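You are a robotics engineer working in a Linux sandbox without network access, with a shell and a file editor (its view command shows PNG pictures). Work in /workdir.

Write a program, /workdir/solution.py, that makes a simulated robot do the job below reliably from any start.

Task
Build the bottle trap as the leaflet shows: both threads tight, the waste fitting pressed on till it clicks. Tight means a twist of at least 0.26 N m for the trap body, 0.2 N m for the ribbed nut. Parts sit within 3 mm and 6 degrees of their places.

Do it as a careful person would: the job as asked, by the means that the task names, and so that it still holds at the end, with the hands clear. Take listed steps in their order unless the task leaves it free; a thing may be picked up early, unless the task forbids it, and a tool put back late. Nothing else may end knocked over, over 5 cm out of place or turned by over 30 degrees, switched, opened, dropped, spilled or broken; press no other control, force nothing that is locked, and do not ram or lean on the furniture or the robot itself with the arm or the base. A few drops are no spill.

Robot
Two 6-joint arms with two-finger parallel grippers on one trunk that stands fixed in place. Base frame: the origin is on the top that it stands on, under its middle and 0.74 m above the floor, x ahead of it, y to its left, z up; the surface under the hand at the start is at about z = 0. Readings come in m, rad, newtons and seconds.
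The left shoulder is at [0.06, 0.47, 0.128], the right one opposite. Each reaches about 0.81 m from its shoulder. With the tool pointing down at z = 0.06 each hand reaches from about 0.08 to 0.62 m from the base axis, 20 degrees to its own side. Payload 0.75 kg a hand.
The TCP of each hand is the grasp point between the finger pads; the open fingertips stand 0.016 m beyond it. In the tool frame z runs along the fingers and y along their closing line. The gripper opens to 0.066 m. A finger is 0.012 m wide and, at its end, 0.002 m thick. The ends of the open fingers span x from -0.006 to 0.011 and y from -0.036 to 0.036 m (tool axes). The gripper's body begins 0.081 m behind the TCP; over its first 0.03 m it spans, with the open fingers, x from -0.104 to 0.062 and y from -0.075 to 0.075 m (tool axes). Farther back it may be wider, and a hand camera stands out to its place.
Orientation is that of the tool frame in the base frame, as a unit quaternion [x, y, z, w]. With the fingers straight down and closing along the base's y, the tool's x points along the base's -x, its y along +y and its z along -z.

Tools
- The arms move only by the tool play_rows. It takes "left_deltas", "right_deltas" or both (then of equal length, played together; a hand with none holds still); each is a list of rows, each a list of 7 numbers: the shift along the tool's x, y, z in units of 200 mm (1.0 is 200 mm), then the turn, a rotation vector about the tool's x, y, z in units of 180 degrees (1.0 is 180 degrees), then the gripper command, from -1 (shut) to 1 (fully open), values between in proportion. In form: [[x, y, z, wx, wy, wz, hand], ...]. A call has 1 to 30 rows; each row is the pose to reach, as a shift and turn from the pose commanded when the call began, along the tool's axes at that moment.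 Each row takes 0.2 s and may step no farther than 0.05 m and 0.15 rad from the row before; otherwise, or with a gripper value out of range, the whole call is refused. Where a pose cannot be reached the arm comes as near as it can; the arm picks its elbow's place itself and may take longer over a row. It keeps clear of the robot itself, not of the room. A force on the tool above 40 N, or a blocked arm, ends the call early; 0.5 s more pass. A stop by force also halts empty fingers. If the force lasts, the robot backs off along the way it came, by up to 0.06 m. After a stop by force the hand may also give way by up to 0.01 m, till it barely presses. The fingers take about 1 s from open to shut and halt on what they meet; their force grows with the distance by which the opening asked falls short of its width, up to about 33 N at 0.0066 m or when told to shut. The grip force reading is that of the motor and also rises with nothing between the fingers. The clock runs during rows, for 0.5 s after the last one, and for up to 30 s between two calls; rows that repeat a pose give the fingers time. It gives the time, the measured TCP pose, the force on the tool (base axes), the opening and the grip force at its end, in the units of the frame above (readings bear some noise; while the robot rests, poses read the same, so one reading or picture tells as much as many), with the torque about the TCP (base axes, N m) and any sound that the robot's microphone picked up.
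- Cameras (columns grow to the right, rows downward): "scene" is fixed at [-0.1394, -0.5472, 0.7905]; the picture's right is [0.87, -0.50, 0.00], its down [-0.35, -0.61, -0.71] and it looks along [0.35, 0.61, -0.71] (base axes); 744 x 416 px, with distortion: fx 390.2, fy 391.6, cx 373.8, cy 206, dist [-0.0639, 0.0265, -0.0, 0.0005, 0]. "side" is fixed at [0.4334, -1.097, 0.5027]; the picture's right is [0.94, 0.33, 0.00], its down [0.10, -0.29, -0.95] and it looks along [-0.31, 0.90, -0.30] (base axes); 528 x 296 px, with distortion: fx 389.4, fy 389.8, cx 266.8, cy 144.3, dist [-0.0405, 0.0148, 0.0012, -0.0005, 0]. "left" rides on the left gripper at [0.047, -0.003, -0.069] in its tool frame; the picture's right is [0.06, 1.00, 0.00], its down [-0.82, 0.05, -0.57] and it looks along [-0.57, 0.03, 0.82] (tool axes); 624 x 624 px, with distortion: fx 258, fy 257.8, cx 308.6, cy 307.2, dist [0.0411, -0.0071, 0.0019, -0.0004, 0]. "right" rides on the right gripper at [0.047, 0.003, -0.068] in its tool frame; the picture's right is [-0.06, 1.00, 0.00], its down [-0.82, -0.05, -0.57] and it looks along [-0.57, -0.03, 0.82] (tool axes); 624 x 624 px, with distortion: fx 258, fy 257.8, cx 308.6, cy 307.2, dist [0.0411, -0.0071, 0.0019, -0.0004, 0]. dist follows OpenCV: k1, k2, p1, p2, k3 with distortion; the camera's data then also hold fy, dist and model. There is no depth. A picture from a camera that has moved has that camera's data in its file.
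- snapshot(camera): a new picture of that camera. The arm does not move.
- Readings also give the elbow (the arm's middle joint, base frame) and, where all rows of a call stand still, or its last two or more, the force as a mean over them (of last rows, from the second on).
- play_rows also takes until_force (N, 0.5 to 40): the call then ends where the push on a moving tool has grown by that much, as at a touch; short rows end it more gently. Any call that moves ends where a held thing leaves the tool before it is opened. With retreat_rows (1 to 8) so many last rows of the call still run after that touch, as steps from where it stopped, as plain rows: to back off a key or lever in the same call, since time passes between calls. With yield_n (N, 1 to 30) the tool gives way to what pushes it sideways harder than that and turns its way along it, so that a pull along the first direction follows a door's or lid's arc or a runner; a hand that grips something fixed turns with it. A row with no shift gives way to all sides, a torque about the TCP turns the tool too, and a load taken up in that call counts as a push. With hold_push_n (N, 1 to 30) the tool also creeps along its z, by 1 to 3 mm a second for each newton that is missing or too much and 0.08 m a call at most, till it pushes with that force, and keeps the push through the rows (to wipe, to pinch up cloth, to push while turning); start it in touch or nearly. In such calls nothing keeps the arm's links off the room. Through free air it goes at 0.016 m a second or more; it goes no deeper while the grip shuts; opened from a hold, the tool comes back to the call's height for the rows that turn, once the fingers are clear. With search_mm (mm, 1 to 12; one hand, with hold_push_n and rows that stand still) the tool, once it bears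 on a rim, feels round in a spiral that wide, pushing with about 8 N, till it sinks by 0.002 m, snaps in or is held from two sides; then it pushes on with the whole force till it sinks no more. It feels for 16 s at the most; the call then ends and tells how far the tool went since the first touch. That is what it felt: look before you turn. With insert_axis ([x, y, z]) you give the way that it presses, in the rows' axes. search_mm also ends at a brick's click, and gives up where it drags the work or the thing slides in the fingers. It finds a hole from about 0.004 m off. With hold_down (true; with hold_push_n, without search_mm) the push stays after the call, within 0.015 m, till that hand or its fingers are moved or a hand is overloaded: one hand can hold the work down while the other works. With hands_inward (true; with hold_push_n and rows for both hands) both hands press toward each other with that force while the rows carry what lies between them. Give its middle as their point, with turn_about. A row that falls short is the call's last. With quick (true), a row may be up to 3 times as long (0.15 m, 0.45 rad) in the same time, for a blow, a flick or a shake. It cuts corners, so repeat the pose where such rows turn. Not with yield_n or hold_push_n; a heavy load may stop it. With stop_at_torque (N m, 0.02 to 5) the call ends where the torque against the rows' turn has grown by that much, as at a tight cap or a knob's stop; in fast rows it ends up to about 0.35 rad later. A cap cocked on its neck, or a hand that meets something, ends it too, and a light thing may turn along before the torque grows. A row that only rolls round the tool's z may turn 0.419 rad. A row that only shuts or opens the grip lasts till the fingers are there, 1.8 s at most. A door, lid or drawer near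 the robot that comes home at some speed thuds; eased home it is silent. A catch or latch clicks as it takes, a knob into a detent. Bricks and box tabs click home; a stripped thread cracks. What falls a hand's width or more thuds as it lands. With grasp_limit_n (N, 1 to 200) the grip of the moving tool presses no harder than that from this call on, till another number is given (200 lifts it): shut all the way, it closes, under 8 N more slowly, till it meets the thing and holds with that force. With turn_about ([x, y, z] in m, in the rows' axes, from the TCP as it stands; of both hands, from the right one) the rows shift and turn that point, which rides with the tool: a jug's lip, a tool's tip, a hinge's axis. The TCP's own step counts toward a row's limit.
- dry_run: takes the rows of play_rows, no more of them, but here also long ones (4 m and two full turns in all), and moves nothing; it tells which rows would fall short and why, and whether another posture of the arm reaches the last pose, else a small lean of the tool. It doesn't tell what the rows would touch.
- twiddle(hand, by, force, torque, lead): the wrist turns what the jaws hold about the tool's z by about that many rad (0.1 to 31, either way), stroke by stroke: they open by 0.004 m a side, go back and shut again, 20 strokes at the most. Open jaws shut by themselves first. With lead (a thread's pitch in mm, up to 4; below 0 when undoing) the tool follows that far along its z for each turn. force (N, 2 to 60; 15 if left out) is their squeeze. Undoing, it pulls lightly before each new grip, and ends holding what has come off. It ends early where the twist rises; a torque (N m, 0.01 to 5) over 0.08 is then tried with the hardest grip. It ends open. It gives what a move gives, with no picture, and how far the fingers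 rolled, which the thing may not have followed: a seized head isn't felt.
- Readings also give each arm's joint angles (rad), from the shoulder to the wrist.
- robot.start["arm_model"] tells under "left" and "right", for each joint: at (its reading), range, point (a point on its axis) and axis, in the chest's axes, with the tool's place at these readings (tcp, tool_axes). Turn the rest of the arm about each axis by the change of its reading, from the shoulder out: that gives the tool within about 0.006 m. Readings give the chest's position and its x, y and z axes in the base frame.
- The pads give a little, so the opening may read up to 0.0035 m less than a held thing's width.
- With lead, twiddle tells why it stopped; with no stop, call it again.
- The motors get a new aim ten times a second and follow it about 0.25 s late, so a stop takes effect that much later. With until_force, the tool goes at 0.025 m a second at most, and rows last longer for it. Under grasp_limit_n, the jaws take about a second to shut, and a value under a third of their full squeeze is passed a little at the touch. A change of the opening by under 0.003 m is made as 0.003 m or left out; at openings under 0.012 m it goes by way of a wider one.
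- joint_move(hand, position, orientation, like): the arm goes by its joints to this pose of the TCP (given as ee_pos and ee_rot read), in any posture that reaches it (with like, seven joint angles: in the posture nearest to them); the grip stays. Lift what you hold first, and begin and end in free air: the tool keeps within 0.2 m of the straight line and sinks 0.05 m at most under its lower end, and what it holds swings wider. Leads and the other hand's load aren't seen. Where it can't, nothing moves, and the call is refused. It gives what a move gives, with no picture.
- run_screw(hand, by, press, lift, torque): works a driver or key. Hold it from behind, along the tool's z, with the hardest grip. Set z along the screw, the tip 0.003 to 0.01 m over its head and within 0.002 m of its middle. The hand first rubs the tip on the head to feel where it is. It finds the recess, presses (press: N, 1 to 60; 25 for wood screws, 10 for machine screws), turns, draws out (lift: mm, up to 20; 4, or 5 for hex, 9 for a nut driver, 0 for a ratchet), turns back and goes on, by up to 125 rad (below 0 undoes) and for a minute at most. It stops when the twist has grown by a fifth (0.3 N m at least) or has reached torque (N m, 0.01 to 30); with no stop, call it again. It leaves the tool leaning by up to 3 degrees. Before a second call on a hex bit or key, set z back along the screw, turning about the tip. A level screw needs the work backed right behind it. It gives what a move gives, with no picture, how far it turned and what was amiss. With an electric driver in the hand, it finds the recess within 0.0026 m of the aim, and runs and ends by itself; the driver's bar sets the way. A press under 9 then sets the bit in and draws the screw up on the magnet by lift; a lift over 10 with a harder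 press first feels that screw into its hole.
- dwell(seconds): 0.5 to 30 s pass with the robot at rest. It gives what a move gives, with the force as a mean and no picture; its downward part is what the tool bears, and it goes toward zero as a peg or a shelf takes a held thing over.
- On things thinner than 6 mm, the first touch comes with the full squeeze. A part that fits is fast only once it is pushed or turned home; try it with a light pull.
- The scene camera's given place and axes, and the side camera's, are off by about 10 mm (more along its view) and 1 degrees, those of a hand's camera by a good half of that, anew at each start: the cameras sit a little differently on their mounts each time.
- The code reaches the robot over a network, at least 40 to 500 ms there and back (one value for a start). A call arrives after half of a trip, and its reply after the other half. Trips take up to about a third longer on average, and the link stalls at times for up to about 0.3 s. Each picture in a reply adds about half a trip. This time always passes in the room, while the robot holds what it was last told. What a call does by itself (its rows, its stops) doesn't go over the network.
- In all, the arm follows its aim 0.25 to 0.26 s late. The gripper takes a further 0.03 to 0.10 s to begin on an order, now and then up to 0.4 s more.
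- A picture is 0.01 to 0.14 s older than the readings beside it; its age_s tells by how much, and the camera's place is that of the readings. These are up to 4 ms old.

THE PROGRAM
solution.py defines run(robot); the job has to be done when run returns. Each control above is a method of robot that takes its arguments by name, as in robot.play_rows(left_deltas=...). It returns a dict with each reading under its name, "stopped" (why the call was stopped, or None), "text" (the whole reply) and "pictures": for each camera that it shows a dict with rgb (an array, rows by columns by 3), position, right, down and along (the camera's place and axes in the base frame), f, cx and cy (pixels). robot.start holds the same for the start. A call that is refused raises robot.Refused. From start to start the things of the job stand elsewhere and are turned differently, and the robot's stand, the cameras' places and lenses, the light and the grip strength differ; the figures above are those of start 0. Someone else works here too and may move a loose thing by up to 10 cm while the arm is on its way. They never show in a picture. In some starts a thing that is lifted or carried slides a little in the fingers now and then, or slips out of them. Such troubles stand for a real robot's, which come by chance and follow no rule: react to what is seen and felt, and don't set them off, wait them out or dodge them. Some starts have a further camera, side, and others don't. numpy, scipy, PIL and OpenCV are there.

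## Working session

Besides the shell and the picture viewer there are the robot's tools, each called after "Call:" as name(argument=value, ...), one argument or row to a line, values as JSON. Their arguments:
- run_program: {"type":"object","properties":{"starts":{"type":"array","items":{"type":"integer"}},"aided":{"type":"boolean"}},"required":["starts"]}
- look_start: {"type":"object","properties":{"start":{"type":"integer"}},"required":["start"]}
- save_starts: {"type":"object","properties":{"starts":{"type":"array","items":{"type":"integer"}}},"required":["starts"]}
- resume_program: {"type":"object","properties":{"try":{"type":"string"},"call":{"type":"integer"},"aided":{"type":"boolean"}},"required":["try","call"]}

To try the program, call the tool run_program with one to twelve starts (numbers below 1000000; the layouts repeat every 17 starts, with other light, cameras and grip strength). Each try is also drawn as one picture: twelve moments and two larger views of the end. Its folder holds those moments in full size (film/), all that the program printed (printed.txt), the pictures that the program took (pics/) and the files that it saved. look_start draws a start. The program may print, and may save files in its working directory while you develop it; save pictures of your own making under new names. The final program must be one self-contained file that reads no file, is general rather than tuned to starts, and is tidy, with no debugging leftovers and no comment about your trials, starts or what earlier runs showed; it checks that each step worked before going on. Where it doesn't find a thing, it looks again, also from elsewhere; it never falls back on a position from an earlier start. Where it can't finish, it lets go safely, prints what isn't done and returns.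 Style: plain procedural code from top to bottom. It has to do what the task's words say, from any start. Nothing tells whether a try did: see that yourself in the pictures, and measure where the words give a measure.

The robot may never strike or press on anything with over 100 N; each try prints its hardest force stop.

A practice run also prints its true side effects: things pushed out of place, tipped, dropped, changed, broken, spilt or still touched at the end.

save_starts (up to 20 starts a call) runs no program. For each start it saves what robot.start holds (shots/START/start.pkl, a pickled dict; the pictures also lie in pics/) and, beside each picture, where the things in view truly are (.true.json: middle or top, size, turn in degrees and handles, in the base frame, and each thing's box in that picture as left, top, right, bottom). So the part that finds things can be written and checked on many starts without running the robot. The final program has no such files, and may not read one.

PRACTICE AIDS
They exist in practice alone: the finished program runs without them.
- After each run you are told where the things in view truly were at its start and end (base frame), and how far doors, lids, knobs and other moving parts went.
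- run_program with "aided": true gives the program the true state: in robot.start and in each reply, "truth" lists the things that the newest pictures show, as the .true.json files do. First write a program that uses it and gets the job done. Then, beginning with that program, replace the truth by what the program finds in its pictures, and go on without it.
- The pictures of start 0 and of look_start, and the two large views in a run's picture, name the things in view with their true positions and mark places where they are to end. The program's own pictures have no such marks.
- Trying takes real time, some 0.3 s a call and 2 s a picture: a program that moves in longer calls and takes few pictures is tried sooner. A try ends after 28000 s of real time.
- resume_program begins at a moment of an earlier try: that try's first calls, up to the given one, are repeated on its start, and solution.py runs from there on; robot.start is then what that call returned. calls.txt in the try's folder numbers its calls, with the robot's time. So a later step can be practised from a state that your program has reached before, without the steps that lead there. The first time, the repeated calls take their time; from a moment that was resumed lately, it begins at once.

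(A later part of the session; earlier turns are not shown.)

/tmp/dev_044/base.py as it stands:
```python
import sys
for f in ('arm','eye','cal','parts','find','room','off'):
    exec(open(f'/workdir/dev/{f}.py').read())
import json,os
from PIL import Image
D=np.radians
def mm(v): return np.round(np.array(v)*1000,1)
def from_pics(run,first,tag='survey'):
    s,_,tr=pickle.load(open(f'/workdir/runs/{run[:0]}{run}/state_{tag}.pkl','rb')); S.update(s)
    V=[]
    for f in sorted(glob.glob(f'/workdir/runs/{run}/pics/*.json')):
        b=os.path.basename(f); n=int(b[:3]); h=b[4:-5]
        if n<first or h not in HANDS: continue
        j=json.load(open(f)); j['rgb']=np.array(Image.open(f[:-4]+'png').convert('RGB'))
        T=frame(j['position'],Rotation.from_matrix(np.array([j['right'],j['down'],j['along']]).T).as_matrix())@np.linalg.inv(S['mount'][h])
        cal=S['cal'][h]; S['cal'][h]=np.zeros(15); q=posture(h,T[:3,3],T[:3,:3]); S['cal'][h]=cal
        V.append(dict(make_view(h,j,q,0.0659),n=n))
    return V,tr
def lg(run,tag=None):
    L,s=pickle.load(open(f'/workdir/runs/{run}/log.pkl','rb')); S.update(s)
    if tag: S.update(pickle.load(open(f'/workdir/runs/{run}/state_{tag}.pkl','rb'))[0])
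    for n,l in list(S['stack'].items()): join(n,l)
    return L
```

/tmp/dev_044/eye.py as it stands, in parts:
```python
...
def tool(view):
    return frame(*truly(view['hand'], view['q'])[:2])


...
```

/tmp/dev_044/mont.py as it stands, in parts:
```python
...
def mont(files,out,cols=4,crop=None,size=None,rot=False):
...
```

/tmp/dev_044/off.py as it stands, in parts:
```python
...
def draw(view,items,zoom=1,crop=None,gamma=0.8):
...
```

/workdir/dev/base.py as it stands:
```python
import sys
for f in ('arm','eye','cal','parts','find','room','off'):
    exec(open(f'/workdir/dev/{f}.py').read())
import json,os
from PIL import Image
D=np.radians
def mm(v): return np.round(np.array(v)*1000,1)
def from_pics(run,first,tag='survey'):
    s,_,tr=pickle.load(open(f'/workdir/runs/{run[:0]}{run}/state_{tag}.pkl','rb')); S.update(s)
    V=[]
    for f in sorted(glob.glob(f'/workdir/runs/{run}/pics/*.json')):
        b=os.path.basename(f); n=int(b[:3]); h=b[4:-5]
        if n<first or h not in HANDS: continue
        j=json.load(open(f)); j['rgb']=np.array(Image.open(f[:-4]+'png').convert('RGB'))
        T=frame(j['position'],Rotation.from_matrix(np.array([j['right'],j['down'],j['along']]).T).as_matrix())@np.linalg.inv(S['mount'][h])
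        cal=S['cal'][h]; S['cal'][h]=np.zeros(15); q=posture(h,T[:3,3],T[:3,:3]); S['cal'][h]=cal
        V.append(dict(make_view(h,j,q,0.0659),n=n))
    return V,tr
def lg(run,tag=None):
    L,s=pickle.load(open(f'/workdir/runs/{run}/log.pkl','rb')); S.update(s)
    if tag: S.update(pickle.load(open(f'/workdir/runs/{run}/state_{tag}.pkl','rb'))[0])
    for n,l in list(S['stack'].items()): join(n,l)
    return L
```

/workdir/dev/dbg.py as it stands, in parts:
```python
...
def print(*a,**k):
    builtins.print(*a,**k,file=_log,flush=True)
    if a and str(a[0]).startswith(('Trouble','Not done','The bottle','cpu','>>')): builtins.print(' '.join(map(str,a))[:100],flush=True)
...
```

View /workdir/pics/a.png

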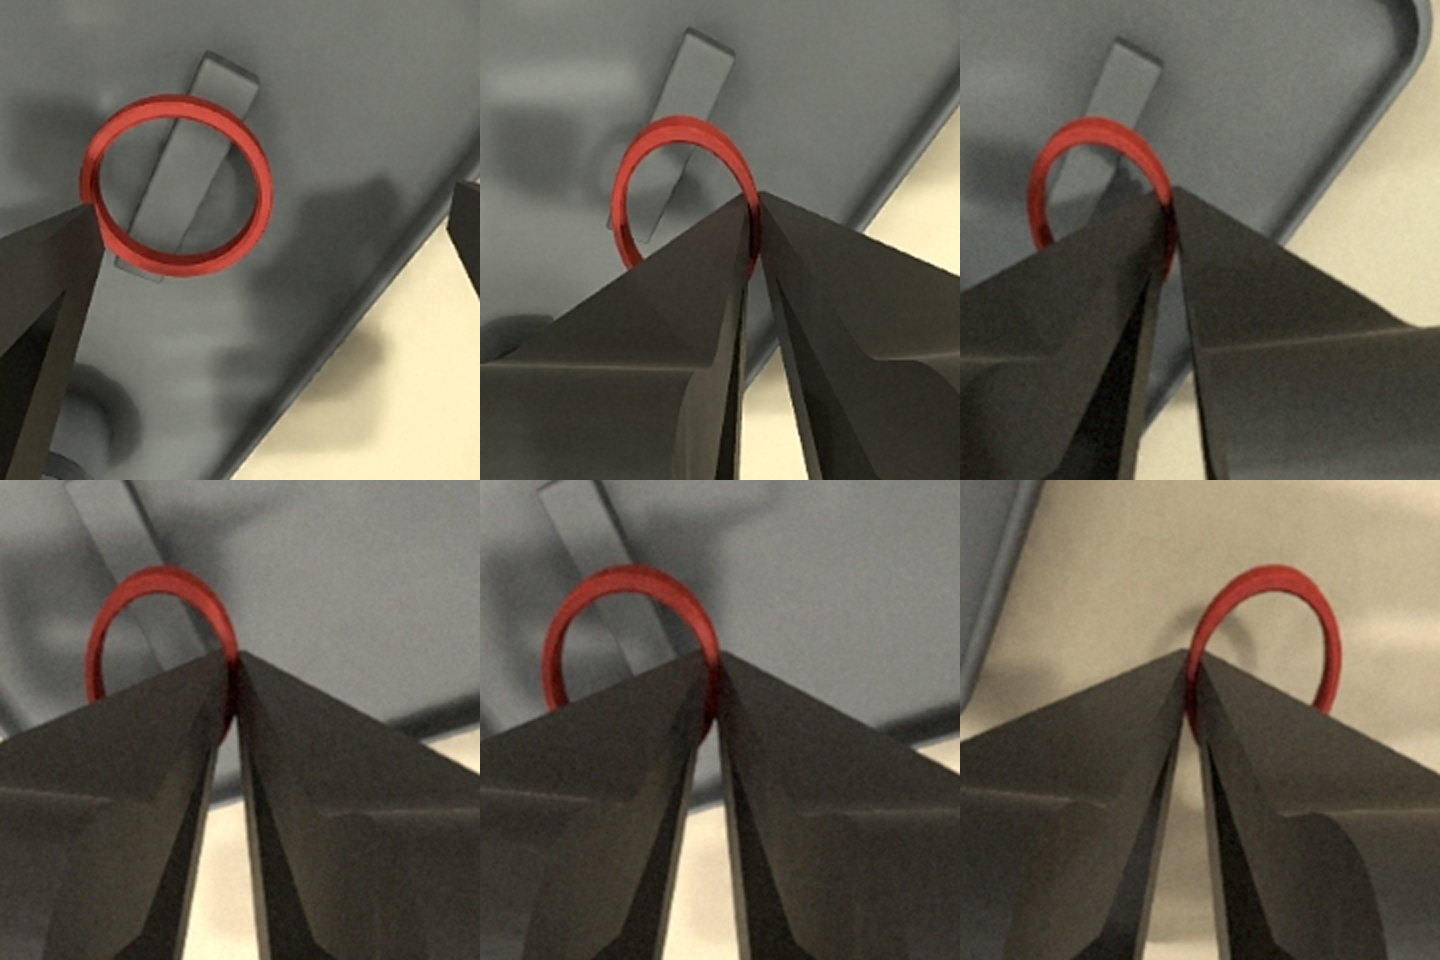

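```bash
cd /workdir; grep -n "washer\|grasp_limit" /tmp/dev_044/job.py /tmp/dev_044/arm.py dev/e*.py | cut -c1-230; grep -l grasp_limit -r dev | head; grep -h "held ring" runs/046_*/log.txt | cut -c1-150; for s in 22 23 31; do grep -h -A6 "axes washer" runs/044_start$s/printed.txt | head -12 | cut -c1-200; done
```

```text
/tmp/dev_044/job.py:11:         'washer': (0.0155, 0.039, 0.0383), 'nut': (0.02, 0.049, 0), 'fitting': (0.044, 0.056, 0), 'strainer': (0.027, 0.013, 0)}
/tmp/dev_044/job.py:100:    fingers(hand, {'ring': 0.014, 'strainer': 0.025, 'washer': 0.05}.get(name, WIDE))
/tmp/dev_044/job.py:200:          'washer': (0.1732, 0.123, 0.1207), 'nut': (0.154, 0.112, 0.1055), 'fitting': (0.1732, 0.1535, 0.151),
/tmp/dev_044/job.py:383:    sides = [S['things'][name][1, 3] for name in ('washer', 'nut', 'fitting', 'strainer') if name in S['things']]
/tmp/dev_044/job.py:466:         ('the trap body', screw_on_body), ('the dip tube', lambda: drop_in('tube')), ('the washer', lambda: drop_in('washer')),
   held ring [ 3.6 26.3 16.5] tilt [ 0.1 -0.3] moved [-0.1 -0.4 -0. ] w 0.0032 0.63
   held ring [ 3.5 26.3 16.8] tilt [ 0.1 -0.3] moved [-0.1  0.1  0.3] w 0.0032 0.64
   held ring [ 3.  26.7 16.6] tilt [0.1 0.4] moved [0.1 0.2 0.3] w 0.0034 0.76
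   held ring [ 3.1 26.6 16.4] tilt [0.1 0.4] moved [ 0.  -0.1 -0.2] w 0.0034 0.73
   held ring [ 2.3 25.8 15.3] tilt [0.1 0.1] moved [-1.5 -0.8 -1.6] w 0.0026 0.69
   held ring [-1.1 28.  23.1] tilt [8.9 0.3] moved [-3.4  2.2  7.8] w 0.0 0.13
   held ring [  2.8 -26.2  16.3] tilt [0.1 0. ] moved [-1.1  0.4 -0.1] w 0.0035 0.66
   held ring [  2.7 -26.3  16.8] tilt [0.1 0. ] moved [-0.1 -0.1  0.5] w 0.0035 0.71
   held ring [  2.1 -26.1  16.2] tilt [0.  0.2] moved [-1.1  0.5 -0.1] w 0.0022 0.73
   held ring [  2.2 -26.1  16.2] tilt [0.  0.2] moved [0. 0. 0.] w 0.0022 0.72
   held ring [  3.2 -26.2  15.8] tilt [-0.   0.2] moved [-0.5  0.4  0.1] w 0.0035 0.67
   held ring [  3.1 -26.3  16.2] tilt [-0.   0.2] moved [-0.1 -0.1  0.3] w 0.0035 0.73
   held ring [ 3.4 26.5 16.9] tilt [ 0.2 -0. ] moved [ 0.2 -0.1  0.2] w 0.0035 0.76
   held ring [ 3.6 26.1 15.8] tilt [ 0.2 -0. ] moved [ 0.2 -0.4 -1.1] w 0.0035 0.78
   held ring [  2.9 -26.1  17.3] tilt [ 0.1 -0.2] moved [-0.5  0.5 -0.1] w 0.0034 0.68
   held ring [  2.9 -26.2  17.4] tilt [ 0.1 -0.2] moved [ 0.  -0.1  0.1] w 0.0034 0.71
   held ring [ 2.8 26.3 17.8] tilt [-0.9 -0.2] moved [-1.5 -0.4  0.6] w 0.0034 0.77
   held ring [ 2.9 26.1 17.4] tilt [-0.9 -0.2] moved [ 0.1 -0.2 -0.4] w 0.0034 0.75
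   held ring [ 3.4 26.3 15.3] tilt [-0.  -0.2] moved [-0.5 -0.4 -1.4] w 0.0034 0.71
   held ring [ 3.3 26.3 15.6] tilt [-0.  -0.2] moved [-0.   0.1  0.3] w 0.0034 0.67
   held ring [ 2.5 26.5 16.9] tilt [ 0.2 -0.6] moved [-1.1 -0.3 -0.2] w 0.0034 0.74
   held ring [ 2.5 26.5 17. ] tilt [ 0.2 -0.6] moved [0.  0.  0.1] w 0.0034 0.76
   held ring [  3.1 -26.1  15.9] tilt [-0.2 -0.1] moved [ 0.1  0.5 -0.9] w 0.0034 0.7
   held ring [  3.  -26.1  16.2] tilt [-0.2 -0.1] moved [-0.  -0.   0.3] w 0.0034 0.66
   axes washer yaw -50 z [ 0.  0. -1.] merit 18.3
   sight washer [  81.4 -204.2   11.6] moved [ 0.2  0.1 -0.6] tilt [0. 0.] 0.8
   near [('nut', 183, 0.72), ('fitting', 323, 0.72), ('strainer', 56, 0.59), ('stack', 154, 0.47)]
   sight washer [  81.8 -204.1   11.4] moved [ 0.3  0.1 -0.2] tilt [0. 0.] 0.8
#342 585s shut right p [  81.5 -204.3   25.4] z [-0.  -0.1] q5 0.88 F [-1.2, 1.9, 6.7] T [-0.36, 0.02, -0.03] w 0.0382 g 0.7
   flat [ 3.7 -2.6 19.3] 0.19 0.19
   held washer [ 7.9  0.6 24.5] tilt [-19.   0.] moved [8.3 0.7 9.4] w 0.0379 0.35
--
   axes washer yaw -50 z [ 0.  0. -1.] merit 18.3
   sight washer [  82.  -205.3   11.9] moved [-0.1  0.2 -0.6] tilt [0. 0.] 0.77
   near [('nut', 188, 0.73), ('fitting', 326, 0.71), ('strainer', 57, 0.6), ('stack', 154, 0.34)]
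   sight washer [  82.1 -205.2   11.4] moved [ 0.1  0.1 -0.5] tilt [0. 0.] 0.8
   axes washer yaw 70 z [ 0.  0. -1.] merit 1.0
   sight washer [196.3 233.6  10.9] moved [-0.3 -0.4 -0.5] tilt [0. 0.] 0.82
   near [('nut', 153, 0.68), ('fitting', 189, 0.7)]
   sight washer [196.3 233.6  10.5] moved [ 0.   0.1 -0.5] tilt [0. 0.] 0.84
#459 772s shut left p [195.9 233.9  24.8] z [ 0.1 -0.2] q5 -1.28 F [1.9, -2.3, 4.6] T [0.34, 0.24, 0.06] w 0.0383 g 0.6
   flat [-1.1  0.  15. ] 0.71 0.74
   held washer [-1.1  0.  15. ] tilt [0.2 0. ] moved [-0.5  0.  -0.6] w 0.0383 0.71
   axes washer yaw -80 z [ 0.  0. -1.] merit 14.2
   sight washer [  30.4 -187.8   11.5] moved [ 0.6 -0.3 -0.7] tilt [0. 0.] 0.79
   near [('nut', 165, 0.73), ('fitting', 125, 0.68), ('stack', 105, 0.26)]
   sight washer [  30.6 -187.9   10.9] moved [ 0.2 -0.1 -0.5] tilt [0. 0.] 0.8
#350 654s shut right p [  30.9 -188.9   25.2] z [-0.1 -0.1] q5 1.45 F [-1.3, -1.0, 5.8] T [-0.2, -0.03, -0.02] w 0.0386 g 0.0
   flat [ 4.5  0.5 18.8] 0.24 0.24
   held washer [ 8.6 -1.3 23.9] tilt [-18.9   0.6] moved [ 8.5 -1.2  8.5] w 0.0386 0.36
--
   axes washer yaw -80 z [ 0.  0. -1.] merit 11.9
   sight washer [  30.8 -190.2   11.8] moved [ 0.5 -0.2 -0.7] tilt [0. 0.] 0.79
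   near [('nut', 159, 0.73), ('fitting', 144, 0.68), ('stack', 78, 0.22)]
   sight washer [  31.  -190.5   11.1] moved [ 0.1 -0.3 -0.7] tilt [0. 0.] 0.81
```

```bash
cd /workdir; cat > /tmp/v1.py <<'E'
exec(open('/workdir/dev/base.py').read())
ims=[]
for run in ('046_start36','046_start37','046_start47'):
    L=lg(run,'1')
    vs=[v for v in L if v['width']<0.006][:2]
    for v in vs:
        print(run,v['n'],v['hand'],v['width'])
        ims.append(draw(v,[],1.5,(150,130,320)))
mont(ims,'/workdir/pics/a.png',3)
E
python3 /tmp/v1.py
```

```text
046_start36 183 left 0.0022
046_start36 187 left 0.0022
046_start37 188 left 0.0035
046_start37 195 left 0.0035
046_start47 184 right 0.0034
046_start47 190 right 0.0034
```

View /workdir/pics/a.png

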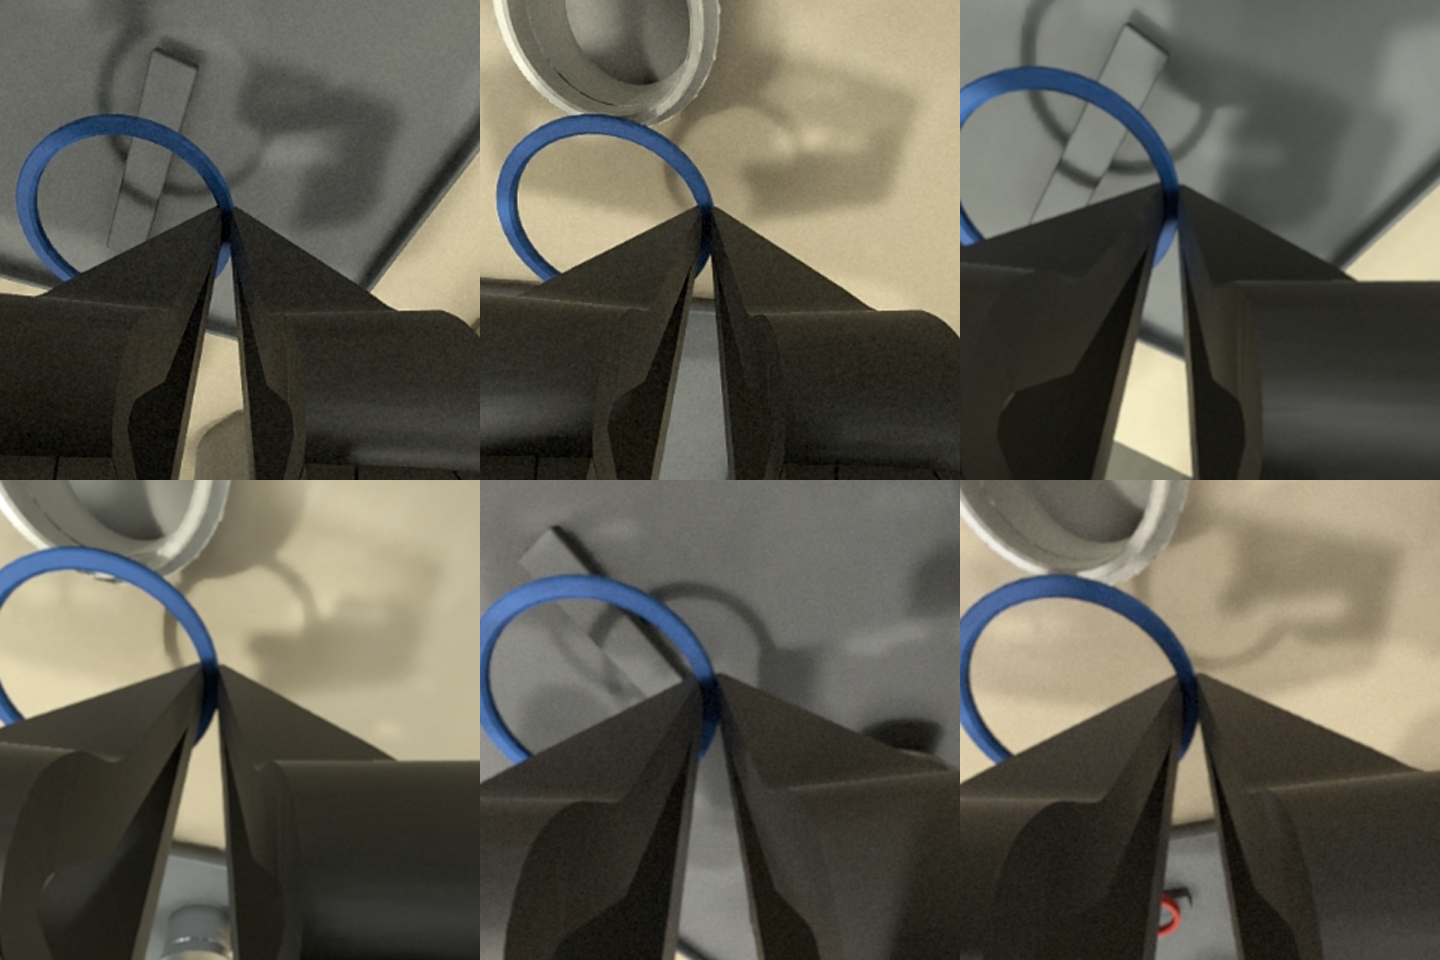

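```bash
cd /workdir; grep -l "grasp_limit" runs/*/calls.txt runs/*/*.py 2>/dev/null | head; ls runs/046_start36 | head -30; grep -h "grasp_limit" runs/*/calls.txt | cut -c1-200 | head -10; sed -n 376,392p runs/046_start36/calls.txt | cut -c1-200; grep -il "washer" runs/*/printed.txt | tr '\n' ' '; cat dev/e7.py dev/e8.py
```

```text
runs/008_start1/solution.py
runs/010_start1/solution.py
runs/031_start5/solution.py
runs/033_start5/solution.py
calls.txt
film
film.png
log.pkl
log.txt
pics
printed.txt
solution.py
state_0.pkl
state_1.pkl
state_2.pkl
state_3.pkl
state_4.pkl
376 604.5 s play_rows
377 604.8 s dry_run
378 604.9 s dry_run
379 609.3 s play_rows
380 610.9 s dwell
381 610.9 s snapshot
382 612.4 s play_rows
383 613.9 s dwell
384 614.0 s snapshot
385 616.5 s play_rows
386 618.3 s play_rows
387 620.2 s play_rows
388 621.8 s play_rows
389 623.4 s dwell
390 623.4 s snapshot
391 625.3 s dwell
392 625.4 s snapshot
runs/002_start0/printed.txt runs/003_start1/printed.txt runs/014_start16/printed.txt runs/014_start5/printed.txt runs/015_start5/printed.txt runs/031_start5/printed.txt runs/032_start5/printed.txt runs/033_start5/printed.txt runs/042_start5/printed.txt runs/043_start1/printed.txt runs/043_start12/printed.txt runs/044_start21/printed.txt runs/044_start22/printed.txt runs/044_start23/printed.txt runs/044_start27/printed.txt runs/044_start31/printed.txt runs/044_start32/printed.txt runs/044_start33/printed.txt runs/044_start35/printed.txt runs/046_start21/printed.txt runs/046_start22/printed.txt runs/046_start27/printed.txt runs/046_start34/printed.txt runs/046_start36/printed.txt runs/046_start37/printed.txt runs/046_start41/printed.txt runs/046_start42/printed.txt runs/046_start43/printed.txt runs/046_start45/printed.txt runs/046_start46/printed.txt runs/046_start47/printed.txt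 def rise(h,d):
    p,R=pose(h); return line(h,p+UP*d,R,0.01)
def run(robot):
  try:
    restore(robot,'040_start5','fitting')
    h='right'; o='left'; sync(h); sync(o)
    p,R=take(h,'strainer',0.027); rise(h,0.03); tell('strainer')
    if inspect(h)<0.35: return
    point,top=offer(h,0.197); tell('strainer','fitting'); look(h)
    checkpoint('str_over')
    print(sink(h,0.012)); print(mm(placed(h,point)[0]-top)); rep(h); tell('strainer','fitting')
    line(h,*tool_for(h,top-UP*0.016),0.003); print(mm(placed(h,point)[0]-top)); rep(h); tell('strainer','fitting'); look(h)
    for d in (0.003,):
        press(h,d); print(d,mm(placed(h,point)[0]-top)); rep(h); tell('strainer','fitting')
    press(h,0); let_go(h,0.025); tell('strainer','fitting'); rise(h,0.04); join('strainer',0.181); fingers(h,0.066); sight(h,'cup'); tell('strainer','fitting')
    park(h)
    checkpoint('strainer')
  finally: end()
def run(robot):
    restore(robot,'044_start35','2')
    tell('body','cup'); rep('left')
    call('dwell',seconds=1); tell('body','cup'); rep('left')
    look('left')
    for k in range(10):
        call('play_rows',left_deltas=[[0,0,0,0,0,0.285*j/np.pi*SG,1] for j in (1,2,2,2)]); rep('left'); tell('body')
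        if k%3==2: look('left')
SG=-1
```

```bash
cd /workdir; for r in 031 033; do grep -n -B6 -A8 "grasp_limit" runs/${r}_start5/solution.py | tail -32 | cut -c1-200; cut -c1-200 runs/${r}_start5/printed.txt | head -40; done
```

```text
1084-    sink(h,0.007); print(mm(placed(h,point)[0]-top)); rep(h)
1085-    yaw=-joints(h)[5]
1086-    for z in (0.02,0.045,0.069):
1087-        line(h,*tool_for(h,top-UP*z),0.005); print(mm(placed(h,point)[0]-top)); rep(h); tell('tube','cup')
1088-    let_go(h,0.05); join('tube',0.0482); rise(h,0.06); sight(h,'cup'); tell('tube','cup','washer'); park(h)
1089-    checkpoint('tube')
1090:    call('play_rows',right_deltas=[[0,0,0,0,0,0,1]],grasp_limit_n=3)
1091-    p,R=take(o,'washer',0.014); tell('washer'); rise(o,0.02); inspect(o); tell('washer'); rep(o)
1092-  finally: end()
[ 0.4  0.6 -6.5]
#337 668s  left p [150.8   0.2 206.4] z [0.3 1.8] q5 -0.07 F [4.1, -16.7, 7.7] T [0.41, 0.15, -0.04] w 0.03 g 33.2
[ -0.2   0.9 -21.9]
#338 670s  left p [150.2   2.7 191.1] z [0.3 0.5] q5 -0.07 F [3.9, -23.8, 6.6] T [0.42, -0.02, 0.01] w 0.03 g 32.9
   TRUTH tube [0.153, 0.004, 0.157] yaw -154.0 tilt 0 [0.094, 0.219] 
   TRUTH cup [0.154, 0.004, 0.024] yaw -76.0 tilt 0 [0.0, 0.048] 
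[ -0.1   0.8 -44.4]
#340 673s  left p [150.6   2.6 168.6] z [0.1 0.4] q5 -0.07 F [0.1, -2.1, 6.3] T [0.44, 0.01, 0.0] w 0.03 g 33.0
   TRUTH tube [0.153, 0.004, 0.134] yaw -154.0 tilt 0 [0.071, 0.197] 
   TRUTH cup [0.154, 0.004, 0.024] yaw -76.0 tilt 0 [0.0, 0.048] 
[  0.2  -0.2 -67.9]
#342 676s  left p [150.8   1.7 145.1] z [0.2 0.4] q5 -0.06 F [0.4, -3.7, 12.9] T [0.57, -0.03, 0.03] w 0.03 g 33.0
   TRUTH tube [0.153, 0.003, 0.111] yaw -155.0 tilt 0 [0.048, 0.173] 
   TRUTH cup [0.153, 0.003, 0.024] yaw -76.0 tilt 0 [0.0, 0.048] 
   sight cup [150.7   2.8   0.4] moved [-0.   0.3 -0.3] 0.71
   TRUTH tube [0.153, 0.003, 0.111] yaw -155.0 tilt 0 [0.048, 0.173] 
   TRUTH cup [0.153, 0.004, 0.024] yaw -76.0 tilt 0 [0.0, 0.048] 
   TRUTH washer [0.084, -0.204, 0.015] yaw -75.0 tilt 0 [0.012, 0.018] 
CHECKPOINT tube call 350
   yaw -40 merit 0.0186
   sight washer [  81.9 -203.9   11.9] moved [ 0.7  0.3 -0.3] 0.8
   sight washer [  81.7 -203.6   11.9] moved [-0.2  0.3 -0.1] 0.79
   miss [-0.5  0.2  0.2] True
#363 718s shut right p [  81.4 -202.8   26.6] z [ 0.  -0.1] q5 0.71 F [-1.6, 0.1, 0.1] T [-0.34, -0.08, 0.03] w 0.0342 g 4.1
   TRUTH washer [0.083, -0.203, 0.015] yaw -75.0 tilt 0 [0.012, 0.018] 
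   held washer [-1.4 -0.1 17.2] tilt [2.6 0.4] moved [-1.2 -0.2  3. ] 0.59
   TRUTH washer [0.083, -0.202, 0.037] yaw -75.0 tilt 0 [0.034, 0.04] 
#368 722s  right p [  81.  -201.5   48.4] z [0.1 0.1] q5 0.72 F [0.5, 0.3, -8.9] T [0.35, 0.03, -0.01] w 0.0342 g 4.4
1088-    point=S['held'][o][1][:3,3]; top=carry(S['things']['cup'],UP*0.1732)
1089-    print(sink(o,0.012)); print(mm(placed(o,point)[0]-top)); rep(o); tell('washer','tube'); look(o)
1090-    line(o,*tool_for(o,top-UP*0.025),0.005); print(mm(placed(o,point)[0]-top)); rep(o); tell('washer','tube')
1091-    line(o,*tool_for(o,top-UP*0.050),0.005); print(mm(placed(o,point)[0]-top)); rep(o); tell('washer','tube'); look(o)
1092-    let_go(o); tell('washer','tube'); rise(o,0.075); join('washer',0.1207); sight(o,'cup'); tell('washer','tube')
1093-    checkpoint('washer')
1094:    call('play_rows',right_deltas=[[0,0,0,0,0,0,1]],grasp_limit_n=200)
1095-    p,R=take(o,'nut',0.02); rise(o,0.03); inspect(o); tell('nut')
1096-    point,top=offer(o,0.1732-0.012); tell('nut','tube'); look(o)
1097-    print(sink(o,0.02)); print(mm(placed(o,point)[0]-top)); rep(o); tell('nut','tube'); look(o)
1098-    for z in (0.14,0.125,0.117):
1099-        line(o,*tool_for(o,np.r_[top[:2],z]),0.005); print(mm(placed(o,point)[0])); rep(o); tell('nut','tube')
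1100-    print(sink(o,0.01)); print(mm(placed(o,point)[0])); rep(o); tell('nut','tube','washer'); look(o)
1101-    checkpoint('nut_set')
1102-  finally: end()
-0.0022733444923512536
[ -0.3   0.8 -11. ]
#402 780s  right p [151.7   4.8 177.9] z [-0.1 -1.3] q5 0.01 F [-1.6, -6.6, -6.3] T [0.09, -0.11, -0.03] w 0.0381 g 0.8
   TRUTH washer [0.153, 0.004, 0.166] yaw -31.0 tilt 0 [0.163, 0.169] 
   TRUTH tube [0.154, 0.004, 0.111] yaw -154.0 tilt 0 [0.048, 0.173] 
[  1.    0.4 -25. ]
#406 785s  right p [153.1   4.4 163.8] z [-0.5 -1.1] q5 0.01 F [4.1, 24.9, 4.5] T [-0.42, -0.03, 0.04] w 0.0381 g 0.7
   TRUTH washer [0.154, 0.004, 0.152] yaw -31.0 tilt 1 [0.149, 0.155] 
   TRUTH tube [0.153, 0.004, 0.111] yaw -154.0 tilt 0 [0.048, 0.173] 
[  0.5  -0.9 -47.7]
#408 788s  right p [152.6   2.9 141.1] z [-0.4 -0.7] q5 0.01 F [1.2, 4.2, 7.1] T [-0.39, 0.14, 0.0] w 0.0381 g 0.0
   TRUTH washer [0.154, 0.005, 0.124] yaw -28.0 tilt 0 [0.121, 0.127] 
   TRUTH tube [0.154, 0.004, 0.111] yaw -153.0 tilt 0 [0.048, 0.173] 
   TRUTH washer [0.154, 0.005, 0.124] yaw -28.0 tilt 0 [0.121, 0.127] 
   TRUTH tube [0.154, 0.004, 0.111] yaw -153.0 tilt 0 [0.048, 0.173] 
   sight cup [152.5   3.7  -0.1] moved [ 0.6  0.3 -0.2] 0.71
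   TRUTH washer [0.154, 0.005, 0.124] yaw -28.0 tilt 0 [0.121, 0.127] 
   TRUTH tube [0.154, 0.004, 0.111] yaw -153.0 tilt 0 [0.048, 0.173] 
CHECKPOINT washer call 418
   yaw 0 merit 0.02
   sight nut [ 120.3 -297.2    4. ] moved [0.2 0.4 0.4] 0.72
   sight nut [ 120.5 -297.     4.2] moved [0.1 0.2 0.2] 0.72
   miss [-0.1  0.   0.7] True
#430 824s shut right p [ 120.5 -296.7   25.1] z [-0.4  0.2] q5 0.0 F [0.3, 1.1, -0.4] T [-0.25, 0.08, -0.04] w 0.0474 g 33.2
   held nut [-0.   0.2 20.7] tilt [ 0.6 -0.1] moved [-0.   0.4 -0. ] 0.73
   TRUTH nut [0.124, -0.295, 0.05] yaw -86.0 tilt 0 [0.037, 0.063] 
   held nut [-2.1  0.  20.8] tilt [1.1 0.7] moved [-2.1 -0.2  0.1] 0.65
   sight cup [152.2   3.3  -0.1] moved [-0.3 -0.4 -0. ] 0.56
   offered True [-0.1  0.1  2.9]
   TRUTH nut [0.154, 0.003, 0.177] yaw -85.0 tilt 1 [0.164, 0.191] 
   TRUTH tube [0.154, 0.004, 0.111] yaw -153.0 tilt 0 [0.048, 0.173] 
0.00011972136767887664
[  0.2   0.5 -16.4]
#448 857s  right p [152.8   3.  165.5] z [-2.  -3.5] q5 0.0 F [0.4, 3.0, 0.0] T [-0.2, -0.06, -0.02] w 0.0465 g 29.6
   TRUTH nut [0.154, 0.005, 0.158] yaw -85.0 tilt 3 [0.143, 0.173] 
   TRUTH tube [0.154, 0.005, 0.111] yaw -153.0 tilt 0 [0.048, 0.173] 
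[153.1   3.4 140.8]
#452 861s  right p [153.    1.8 161.6] z [-0.9 -1.1] q5 0.0 F [5.2, 24.8, 5.3] T [-0.4, 0.14, 0.01] w 0.0465 g 30.5
   TRUTH nut [0.154, 0.003, 0.154] yaw -85.0 tilt 1 [0.14, 0.167] 
   TRUTH tube [0.154, 0.004, 0.111] yaw -152.0 tilt 0 [0.048, 0.173] 
```

```bash
cd /workdir; cut -c1-170 runs/032_start5/printed.txt | head -30; tail -22 runs/032_start5/solution.py | cut -c1-200; grep -h -A14 "axes washer" runs/046_start21/log.txt | head -40 | cut -c1-170
```

```text
   yaw -40 merit 0.0186
   sight washer [  81.8 -203.8   12. ] moved [ 0.6  0.4 -0.2] 0.8
   sight washer [  81.8 -203.7   12.1] moved [-0.   0.1  0.1] 0.78
   miss [-0.4 -0.3  0.3] True
#362 715s shut right p [  81.9 -203.6   28.1] z [-0.4 -0.6] q5 0.7 F [-1.3, -5.3, -2.6] T [0.05, -0.09, 0.02] w 0.039 g 0.0
   TRUTH washer [0.084, -0.204, 0.015] yaw -75.0 tilt 0 [0.012, 0.018] 
#364 716s  right p [  82.  -202.3   41.2] z [-0.4 -0.5] q5 0.7 F [1.0, -1.3, -9.4] T [0.42, 0.02, -0.08] w 0.039 g 0.1
   yaw -50 merit 0.0183
   sight washer [  81.4 -203.7   11.8] moved [-0.9 -1.8 -0.2] 0.82
   sight washer [  81.6 -203.4   12. ] moved [0.1 0.3 0.2] 0.8
   miss [ 0.  -0.2 -0.4] True
#378 740s shut right p [  82.1 -203.3   27.3] z [-0.2 -0.3] q5 0.87 F [-0.4, -1.6, -2.4] T [0.05, -0.06, 0.09] w 0.0381 g 0.3
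   TRUTH washer [0.084, -0.202, 0.029] yaw -75.0 tilt 0 [0.026, 0.032] 
#380 742s  right p [  82.1 -202.1   40.8] z [-0.2 -0.2] q5 0.87 F [-0.6, -0.8, -10.5] T [0.39, -0.02, -0.03] w 0.0381 g 0.8
   held washer [ 0.2  0.1 15.5] tilt [ 1.  -0.3] moved [0.3 0.  0.4] 0.8
   TRUTH washer [0.084, -0.201, 0.03] yaw -75.0 tilt 0 [0.027, 0.033] 
CHECKPOINT washer call 384
   held washer [ 0.2  0.  15.5] tilt [1.1 0.1] moved [ 0.  -0.1  0.1] 0.7
   sight cup [151.9   3.4   0.1] moved [ 1.2  0.7 -0.3] 0.62
   offered True [ 0.1 -0.4  3.7]
   TRUTH washer [0.153, 0.003, 0.181] yaw -31.0 tilt 1 [0.177, 0.184] 
   TRUTH tube [0.154, 0.004, 0.111] yaw -154.0 tilt 0 [0.048, 0.173] 
CHECKPOINT washer_over call 401
[-0.5 -0.5 -1.4]
#402 779s  right p [151.4   3.3 187.4] z [ 0.1 -0.4] q5 0.01 F [-1.7, -7.3, -5.8] T [0.06, -0.11, -0.02] w 0.0381 g 0.6
   TRUTH washer [0.153, 0.003, 0.176] yaw -31.0 tilt 1 [0.172, 0.179] 
   TRUTH tube [0.154, 0.004, 0.111] yaw -154.0 tilt 0 [0.048, 0.173] 
[-0.9 -0.1 -1.3]
#406 784s  right p [151.1   3.7 187.5] z [-0.  -0.5] q5 0.01 F [-1.4, -6.4, -2.5] T [-0.32, -0.05, -0.03] w 0.0381 g 0.5
   TRUTH washer [0.152, 0.003, 0.176] yaw -31.0 tilt 0 [0.173, 0.179] 
    PIECES['cup']=S.get('pieces',PIECES['cup'])
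def end(): pickle.dump((slim(LOG),slim({k:v for k,v in S.items() if k!='survey'})),open('log.pkl','wb'))
D=np.radians
def mm(v): return np.round(np.array(v)*1000,1)
def lag(h):
    q=joints(h); sag,band=slack(q); print('      q',q,'aim-q-sag',mm(S['aim'][h]-q-sag),'band',mm(band))
def rise(h,d):
    p,R=pose(h); return line(h,p+UP*d,R,0.01)
def run(robot):
  try:
    restore(robot,'031_start5','tube')
    h='left'; o='right'
    for w in (0.039,0.0383,0.0376,0.037,0.036):
        p,R=take(o,'washer',0.0155,w); rise(o,0.012); tell('washer'); rep(o)
        if TT('washer')['centre'][2]>0.02: break
        let_go(o); S['things']['washer'][2,3]=0.012
    inspect(o); tell('washer')
    checkpoint('washer')
    point,top=offer(o,0.1732); tell('washer','tube'); look(o)
    checkpoint('washer_over')
    for k in range(3): sink(o,0.003); print(mm(placed(o,point)[0]-top)); rep(o); tell('washer','tube'); look(o)
  finally: end()
   axes washer yaw 60 z [ 0.  0. -1.] merit 17.9
   sight washer [  83.3 -188.4   12.4] moved [ 0.2 -0.2 -0.6] tilt [0. 0.] 0.8
   near [('fitting', 175, 0.7)]
   sight washer [  82.9 -188.2   12.3] moved [-0.4  0.2 -0.1] tilt [0. 0.] 0.73
#380 754s shut right p [  90.  -171.8   28. ] z [-0.2 -0.1] q5 -1.03 F [-1.5, 2.8, 7.4] T [-0.57, -0.1, -0.08] w 0.0012 g 33.2
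   held washer [-1.6 15.7 24.2] tilt [24.8  0.4] moved [-5.2 -2.2  7.3] w 0.0012 0.23
Trouble: the washer is not in the fingers
      at <lambda> > drop_in > bring > take > grasp > need call 383
   held washer [-1.6 17.3 24.7] tilt [24.3  1.4] moved [-5.2 -0.6  7.8] w 0.0012 0.26
  sought washer [  84.7 -183.5   12.3] 1.0 0.85
   side [169.4   3.6   0.8] moved [0.7 0.5 0.7] tilt [ 0.3 -0.1] 0.76 room 15.0
   side miss [-1.8  0.4 -2.1]
#428 857s steady left p [170.    1.3  84.2] z [ 12.6 -55.9] q5 -0.06 F [-1.0, 0.1, 0.0] T [0.36, 0.11, 0.09] w 0.0516 g 33.4
   axes washer yaw 60 z [ 0.  0. -1.] merit 17.9
   sight washer [  84.8 -183.7   12.1] moved [ 0.1 -0.2 -0.2] tilt [0. 0.] 0.79
   near [('fitting', 160, 0.7)]
   sight washer [  84.9 -183.7   12.1] moved [ 0.  -0.  -0.1] tilt [0. 0.] 0.73
#442 883s shut right p [  92.3 -167.    29. ] z [ 0.3 -0. ] q5 -1.02 F [0.8, -4.9, -0.7] T [0.3, 0.07, 0.0] w 0.0012 g 32.4
   held washer [-3.9 16.  24.5] tilt [14.7  0.3] moved [-7.2 -2.1  8. ] w 0.0012 0.26
Trouble: the washer is not in the fingers
      at <lambda> > drop_in > bring > take > grasp > need call 445
   held washer [-3.8 15.8 24.1] tilt [14.8 -0.2] moved [-7.1 -2.3  7.6] w 0.0012 0.26
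  sought washer [  85.6 -178.2    2.7] 1.0 0.64
   side [169.6   3.2   0.6] moved [ 0.9 -0.   0.5] tilt [ 0.3 -0.1] 0.78 room 15.0
   side miss [-0.3  0.5 -2. ]
#488 981s steady left p [170.2   0.8  85.5] z [ 13.1 -55.8] q5 -0.06 F [-1.2, 0.3, -0.2] T [0.0, 0.1, 0.11] w 0.0516 g 32.5
   axes washer yaw 60 z [ 0.  0. -1.] merit 17.9
   sight washer [  94.1 -170.1    2.7] moved [ 8.5  8.1 -0. ] tilt [0. 0.] 0.18
Trouble: the washer is not where it was
      at <lambda> > drop_in > bring > take > grasp > sight > need call 494
  sought washer [  58.4 -165.2    2.7] 1.0 0.7
   side [169.8   2.5   0.9] moved [ 1.1 -0.7  0.8] tilt [ 0.3 -0. ] 0.78 room 15.0
   side miss [-0.7 -0.4 -1.6]
#536 1084s steady left p [170.9   0.6  85.1] z [ 12.7 -55.9] q5 -0.06 F [-0.3, 2.7, 0.0] T [0.27, 0.08, -0.06] w 0.052 g 33.1
   axes washer yaw 0 z [ 0.  0. -1.] merit 20.0
   sight washer [  60.6 -164.7    2.8] moved [2.2 0.5 0.1] tilt [0. 0.] 0.52
   near [('fitting', 25, 0.27), ('stack', 90, 0.2)]
   sight washer [  61.  -165.3    2.7] moved [ 0.4 -0.5 -0.1] tilt [0. 0.] 0.42
Trouble: the washer is not where it was
      at <lambda> > drop_in > bring > take > grasp > sight > need call 545
```

```bash
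cd /workdir; cat > /tmp/v1.py <<'E'
exec(open('/workdir/dev/base.py').read())
ims=[]
for run,ns in (('046_start36',(438,535)),('046_start37',(470,)),('046_start21',(494,542,545))):
    L=lg(run,'4')
    for v in L:
        if v['n'] in ns:
            print(run,v['n'],v['hand'],v['width'], [ (t['centre'],t['tilt'],t['size']) for k,t in v['truth'].items() if 'washer' in k], mm(tool(v)[:3,3]))
            ims.append(draw(v,[],1.5,(130,130,320)))
mont(ims,'/workdir/pics/a.png',3)
E
python3 /tmp/v1.py
```

```text
046_start36 438 right 0.066 [([0.053, -0.184, 0.015], 26, [0.039, 0.039, 0.006])] [  40.3 -184.6   47.3]
046_start36 535 right 0.066 [([0.053, -0.184, 0.015], 26, [0.039, 0.039, 0.006])] [  41.  -183.3   49.2]
046_start37 470 right 0.066 [([0.065, -0.204, 0.015], 26, [0.039, 0.039, 0.006])] [  39.7 -201.1   44.3]
046_start21 494 right 0.066 [([0.061, -0.166, 0.011], 13, [0.039, 0.039, 0.006])] [  91.8 -162.8   47.8]
046_start21 542 right 0.066 [([0.061, -0.166, 0.011], 13, [0.039, 0.039, 0.006])] [  40.1 -163.1   48.1]
046_start21 545 right 0.066 [([0.06, -0.167, 0.012], 15, [0.039, 0.039, 0.006])] [  42.2 -162.8   32.5]
```

View /workdir/pics/a.png

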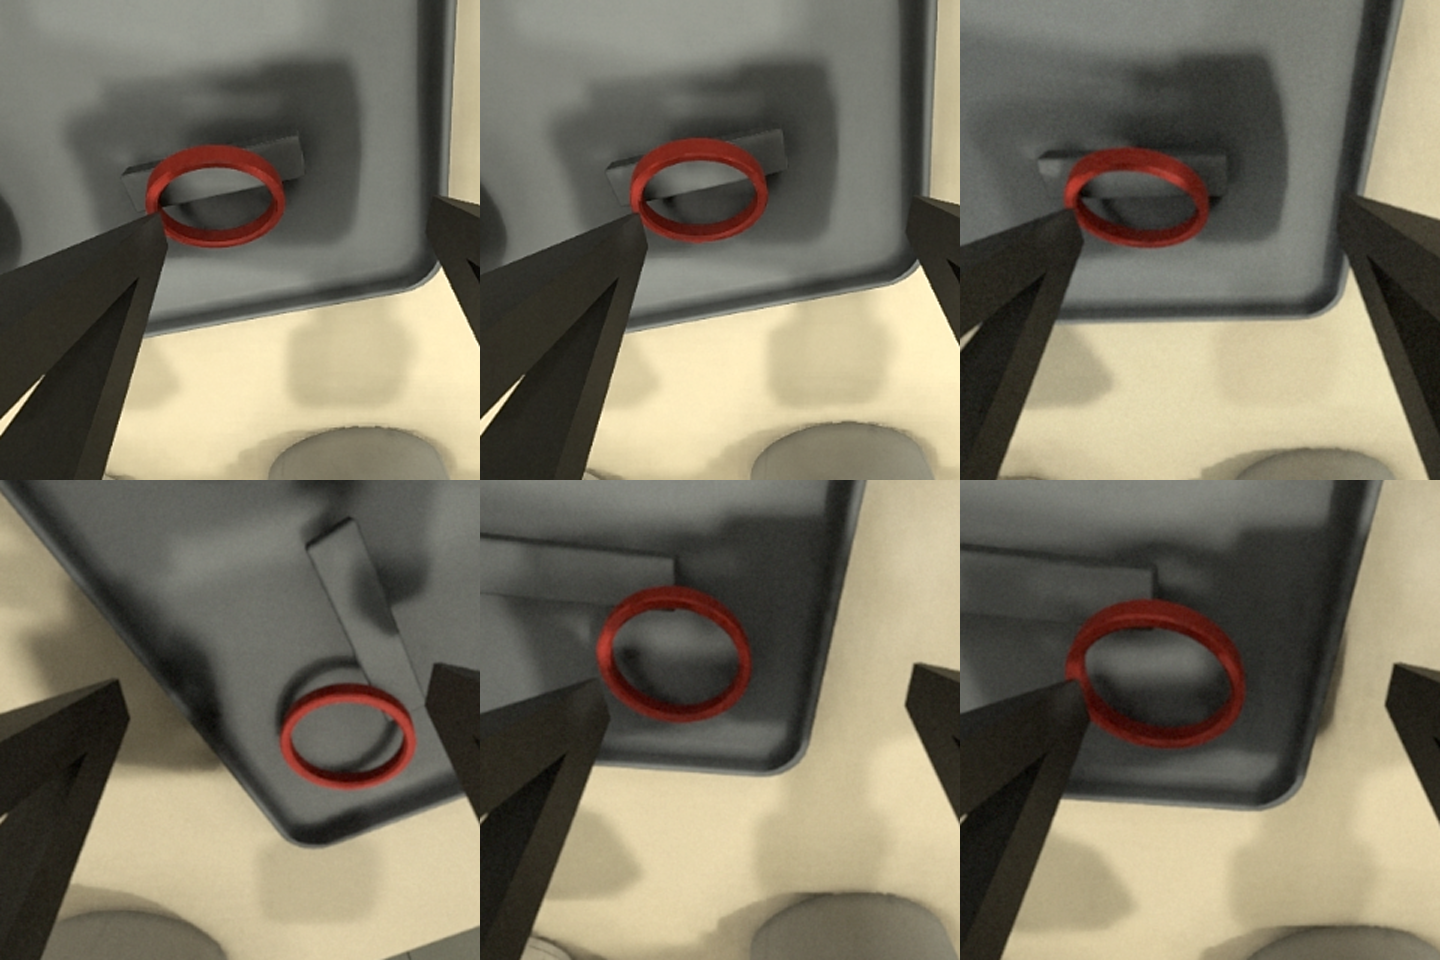

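```bash
cd /workdir; echo == 34; sed -n '/CHECKPOINT 2/,$p' runs/046_start34/log.txt | cut -c1-250; echo == 27; sed -n '/CHECKPOINT 1/,$p' runs/046_start27/log.txt | cut -c1-250
```

```text
== 34
CHECKPOINT 2 call 207 sim 339 11:19:36
   axes body yaw 85 z [-0.102 -0.141 -0.985] merit 0.4
   sight body [223.6 284.5  31.8] moved [ 0.4 -0.1 -0.6] tilt [33.4 46.6] 0.67
   near []
   sight body [223.5 284.8  31.4] moved [-0.1  0.3 -0.3] tilt [33.4 46.5] 0.65
#220 361s shut left p [269.6 348.9  38.4] z [-6.1 -8. ] q5 -1.21 F [-1.7, 0.0, -0.1] T [0.05, 0.27, -0.01] w 0.0378 g 31.9
   held body [74.1 -0.2 19. ] tilt [-56.9  -0.7] moved [-2.3 -0.4 -1.6] w 0.0378 0.49
   place [225.  80.   0.] 40 21.0
   ! 226 play_rows stopped in row 6 (left hand): the held thing left the tool; the commanded pose is now the measured one
Trouble: the left arm was stopped: stopped in row 6 (left hand): the held thing left the tool; the commanded pose is now the measured one
      at screw_on_body > bring > ready > tip_up > set_down > travel > line > follow > play call 226
   held body [77.   2.4 37.6] tilt [-55.3  -1.4] moved [ 3.   2.7 18.7] w 0.0 0.13
  sought body [255.2 344.9  32.1] -0.1 0.53
   axes body yaw 89 z [-0.045 -0.168 -0.985] merit 16.9
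   sight body [255.  345.3  31.8] moved [-0.2  0.4 -0.4] tilt [14.8 55. ] 0.47
   near []
   sight body [255.2 345.4  31.7] moved [ 0.2  0.2 -0.1] tilt [15.  54.8] 0.41
Trouble: the body is not where it was
      at screw_on_body > bring > ready > tip_up > grasp > sight > need call 262
  sought body [254.7 345.4  31.3] -0.09 0.5
   axes body yaw 88 z [-0.046 -0.167 -0.985] merit 16.9
   sight body [255.2 345.5  31.4] moved [0.4 0.1 0.1] tilt [14.6 55.1] 0.43
Trouble: the body is not where it was
      at screw_on_body > bring > ready > tip_up > grasp > sight > need call 291
  sought body [254.1 345.4  31.9] -0.1 0.51
   axes body yaw 88 z [-0.048 -0.167 -0.985] merit 16.9
   sight body [254.5 345.4  32.1] moved [0.5 0.1 0.2] tilt [15.  54.9] 0.45
   near []
   sight body [254.5 345.5  32.1] moved [-0.  0. -0.] tilt [15.2 54.8] 0.4
Trouble: the body is not where it was
      at screw_on_body > bring > ready > tip_up > grasp > sight > need call 323
Not done: the trap body, the dip tube, the washer, the ribbed nut, the waste fitting, the strainer
cpu 65
== 27
CHECKPOINT 1 call 169 sim 316 11:19:27
   route left 5 lack [0. 0. 0. 0. 0. 0. 0. 0. 0. 0. 0. 0. 0.] [ 36.  196.7  29. ] height 79.5
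   axes ring yaw 90 z [ 0.  0. -1.] merit 11.6
   route left 5 lack [0. 0. 0. 0. 0. 0. 0. 0. 0. 0. 0. 0. 0.] [ 36.  196.7  56.5] height 79.5
   sight ring [ 35.5 224.2  12.2] moved [ 0.3  0.6 -0.3] tilt [0. 0.] 0.69
   near [('tube', 50, 0.46), ('body', 195, 0.63)]
   sight ring [ 35.4 224.5  12.2] moved [-0.2  0.3 -0. ] tilt [0. 0.] 0.7
#181 334s shut left p [ 36.2 197.9  28.6] z [0.2 0.1] q5 -1.54 F [1.0, -3.9, 7.8] T [0.45, -0.02, 0.01] w 0.0026 g 32.4
   held ring [ 2.3 25.8 15.3] tilt [0.1 0.1] moved [-1.5 -0.8 -1.6] w 0.0026 0.69
   route left 5 lack [0. 0. 0. 0. 0. 0. 0. 0. 0. 0. 0. 0.] [148.4 -50.2  77.1] height 58.8
   ! 187 play_rows stopped in row 7 (left hand): the held thing left the tool; the commanded pose is now the measured one
Trouble: the left arm was stopped: stopped in row 7 (left hand): the held thing left the tool; the commanded pose is now the measured one
      at <lambda> > drop_in > bring > insert > offer > travel > swing > follow > play call 187
   held ring [-1.1 28.  23.1] tilt [8.9 0.3] moved [-3.4  2.2  7.8] w 0.0 0.13
  sought ring [0. 0. 0.] 1.0 0.0
  sought ring [0. 0. 0.] 1.0 0.0
  sought ring [0. 0. 0.] 1.0 0.0
  sought ring [0. 0. 0.] 1.0 0.0
  sought ring [0. 0. 0.] 1.0 0.0
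Trouble: the ring is nowhere to be seen
      at <lambda> > drop_in > bring > ready call 292
  sought ring [0. 0. 0.] 1.0 0.0
  sought ring [0. 0. 0.] 1.0 0.0
  sought ring [0. 0. 0.] 1.0 0.0
  sought ring [0. 0. 0.] 1.0 0.0
  sought ring [0. 0. 0.] 1.0 0.0
Trouble: the ring is nowhere to be seen
      at <lambda> > drop_in > bring > ready call 390
  sought ring [0. 0. 0.] 1.0 0.0
  sought ring [0. 0. 0.] 1.0 0.0
  sought ring [0. 0. 0.] 1.0 0.0
  sought ring [0. 0. 0.] 1.0 0.0
  sought ring [0. 0. 0.] 1.0 0.0
Trouble: the ring is nowhere to be seen
      at <lambda> > drop_in > bring > ready call 488
Not done: the sealing ring, the trap body, the dip tube, the washer, the ribbed nut, the waste fitting, the strainer
cpu 65
```

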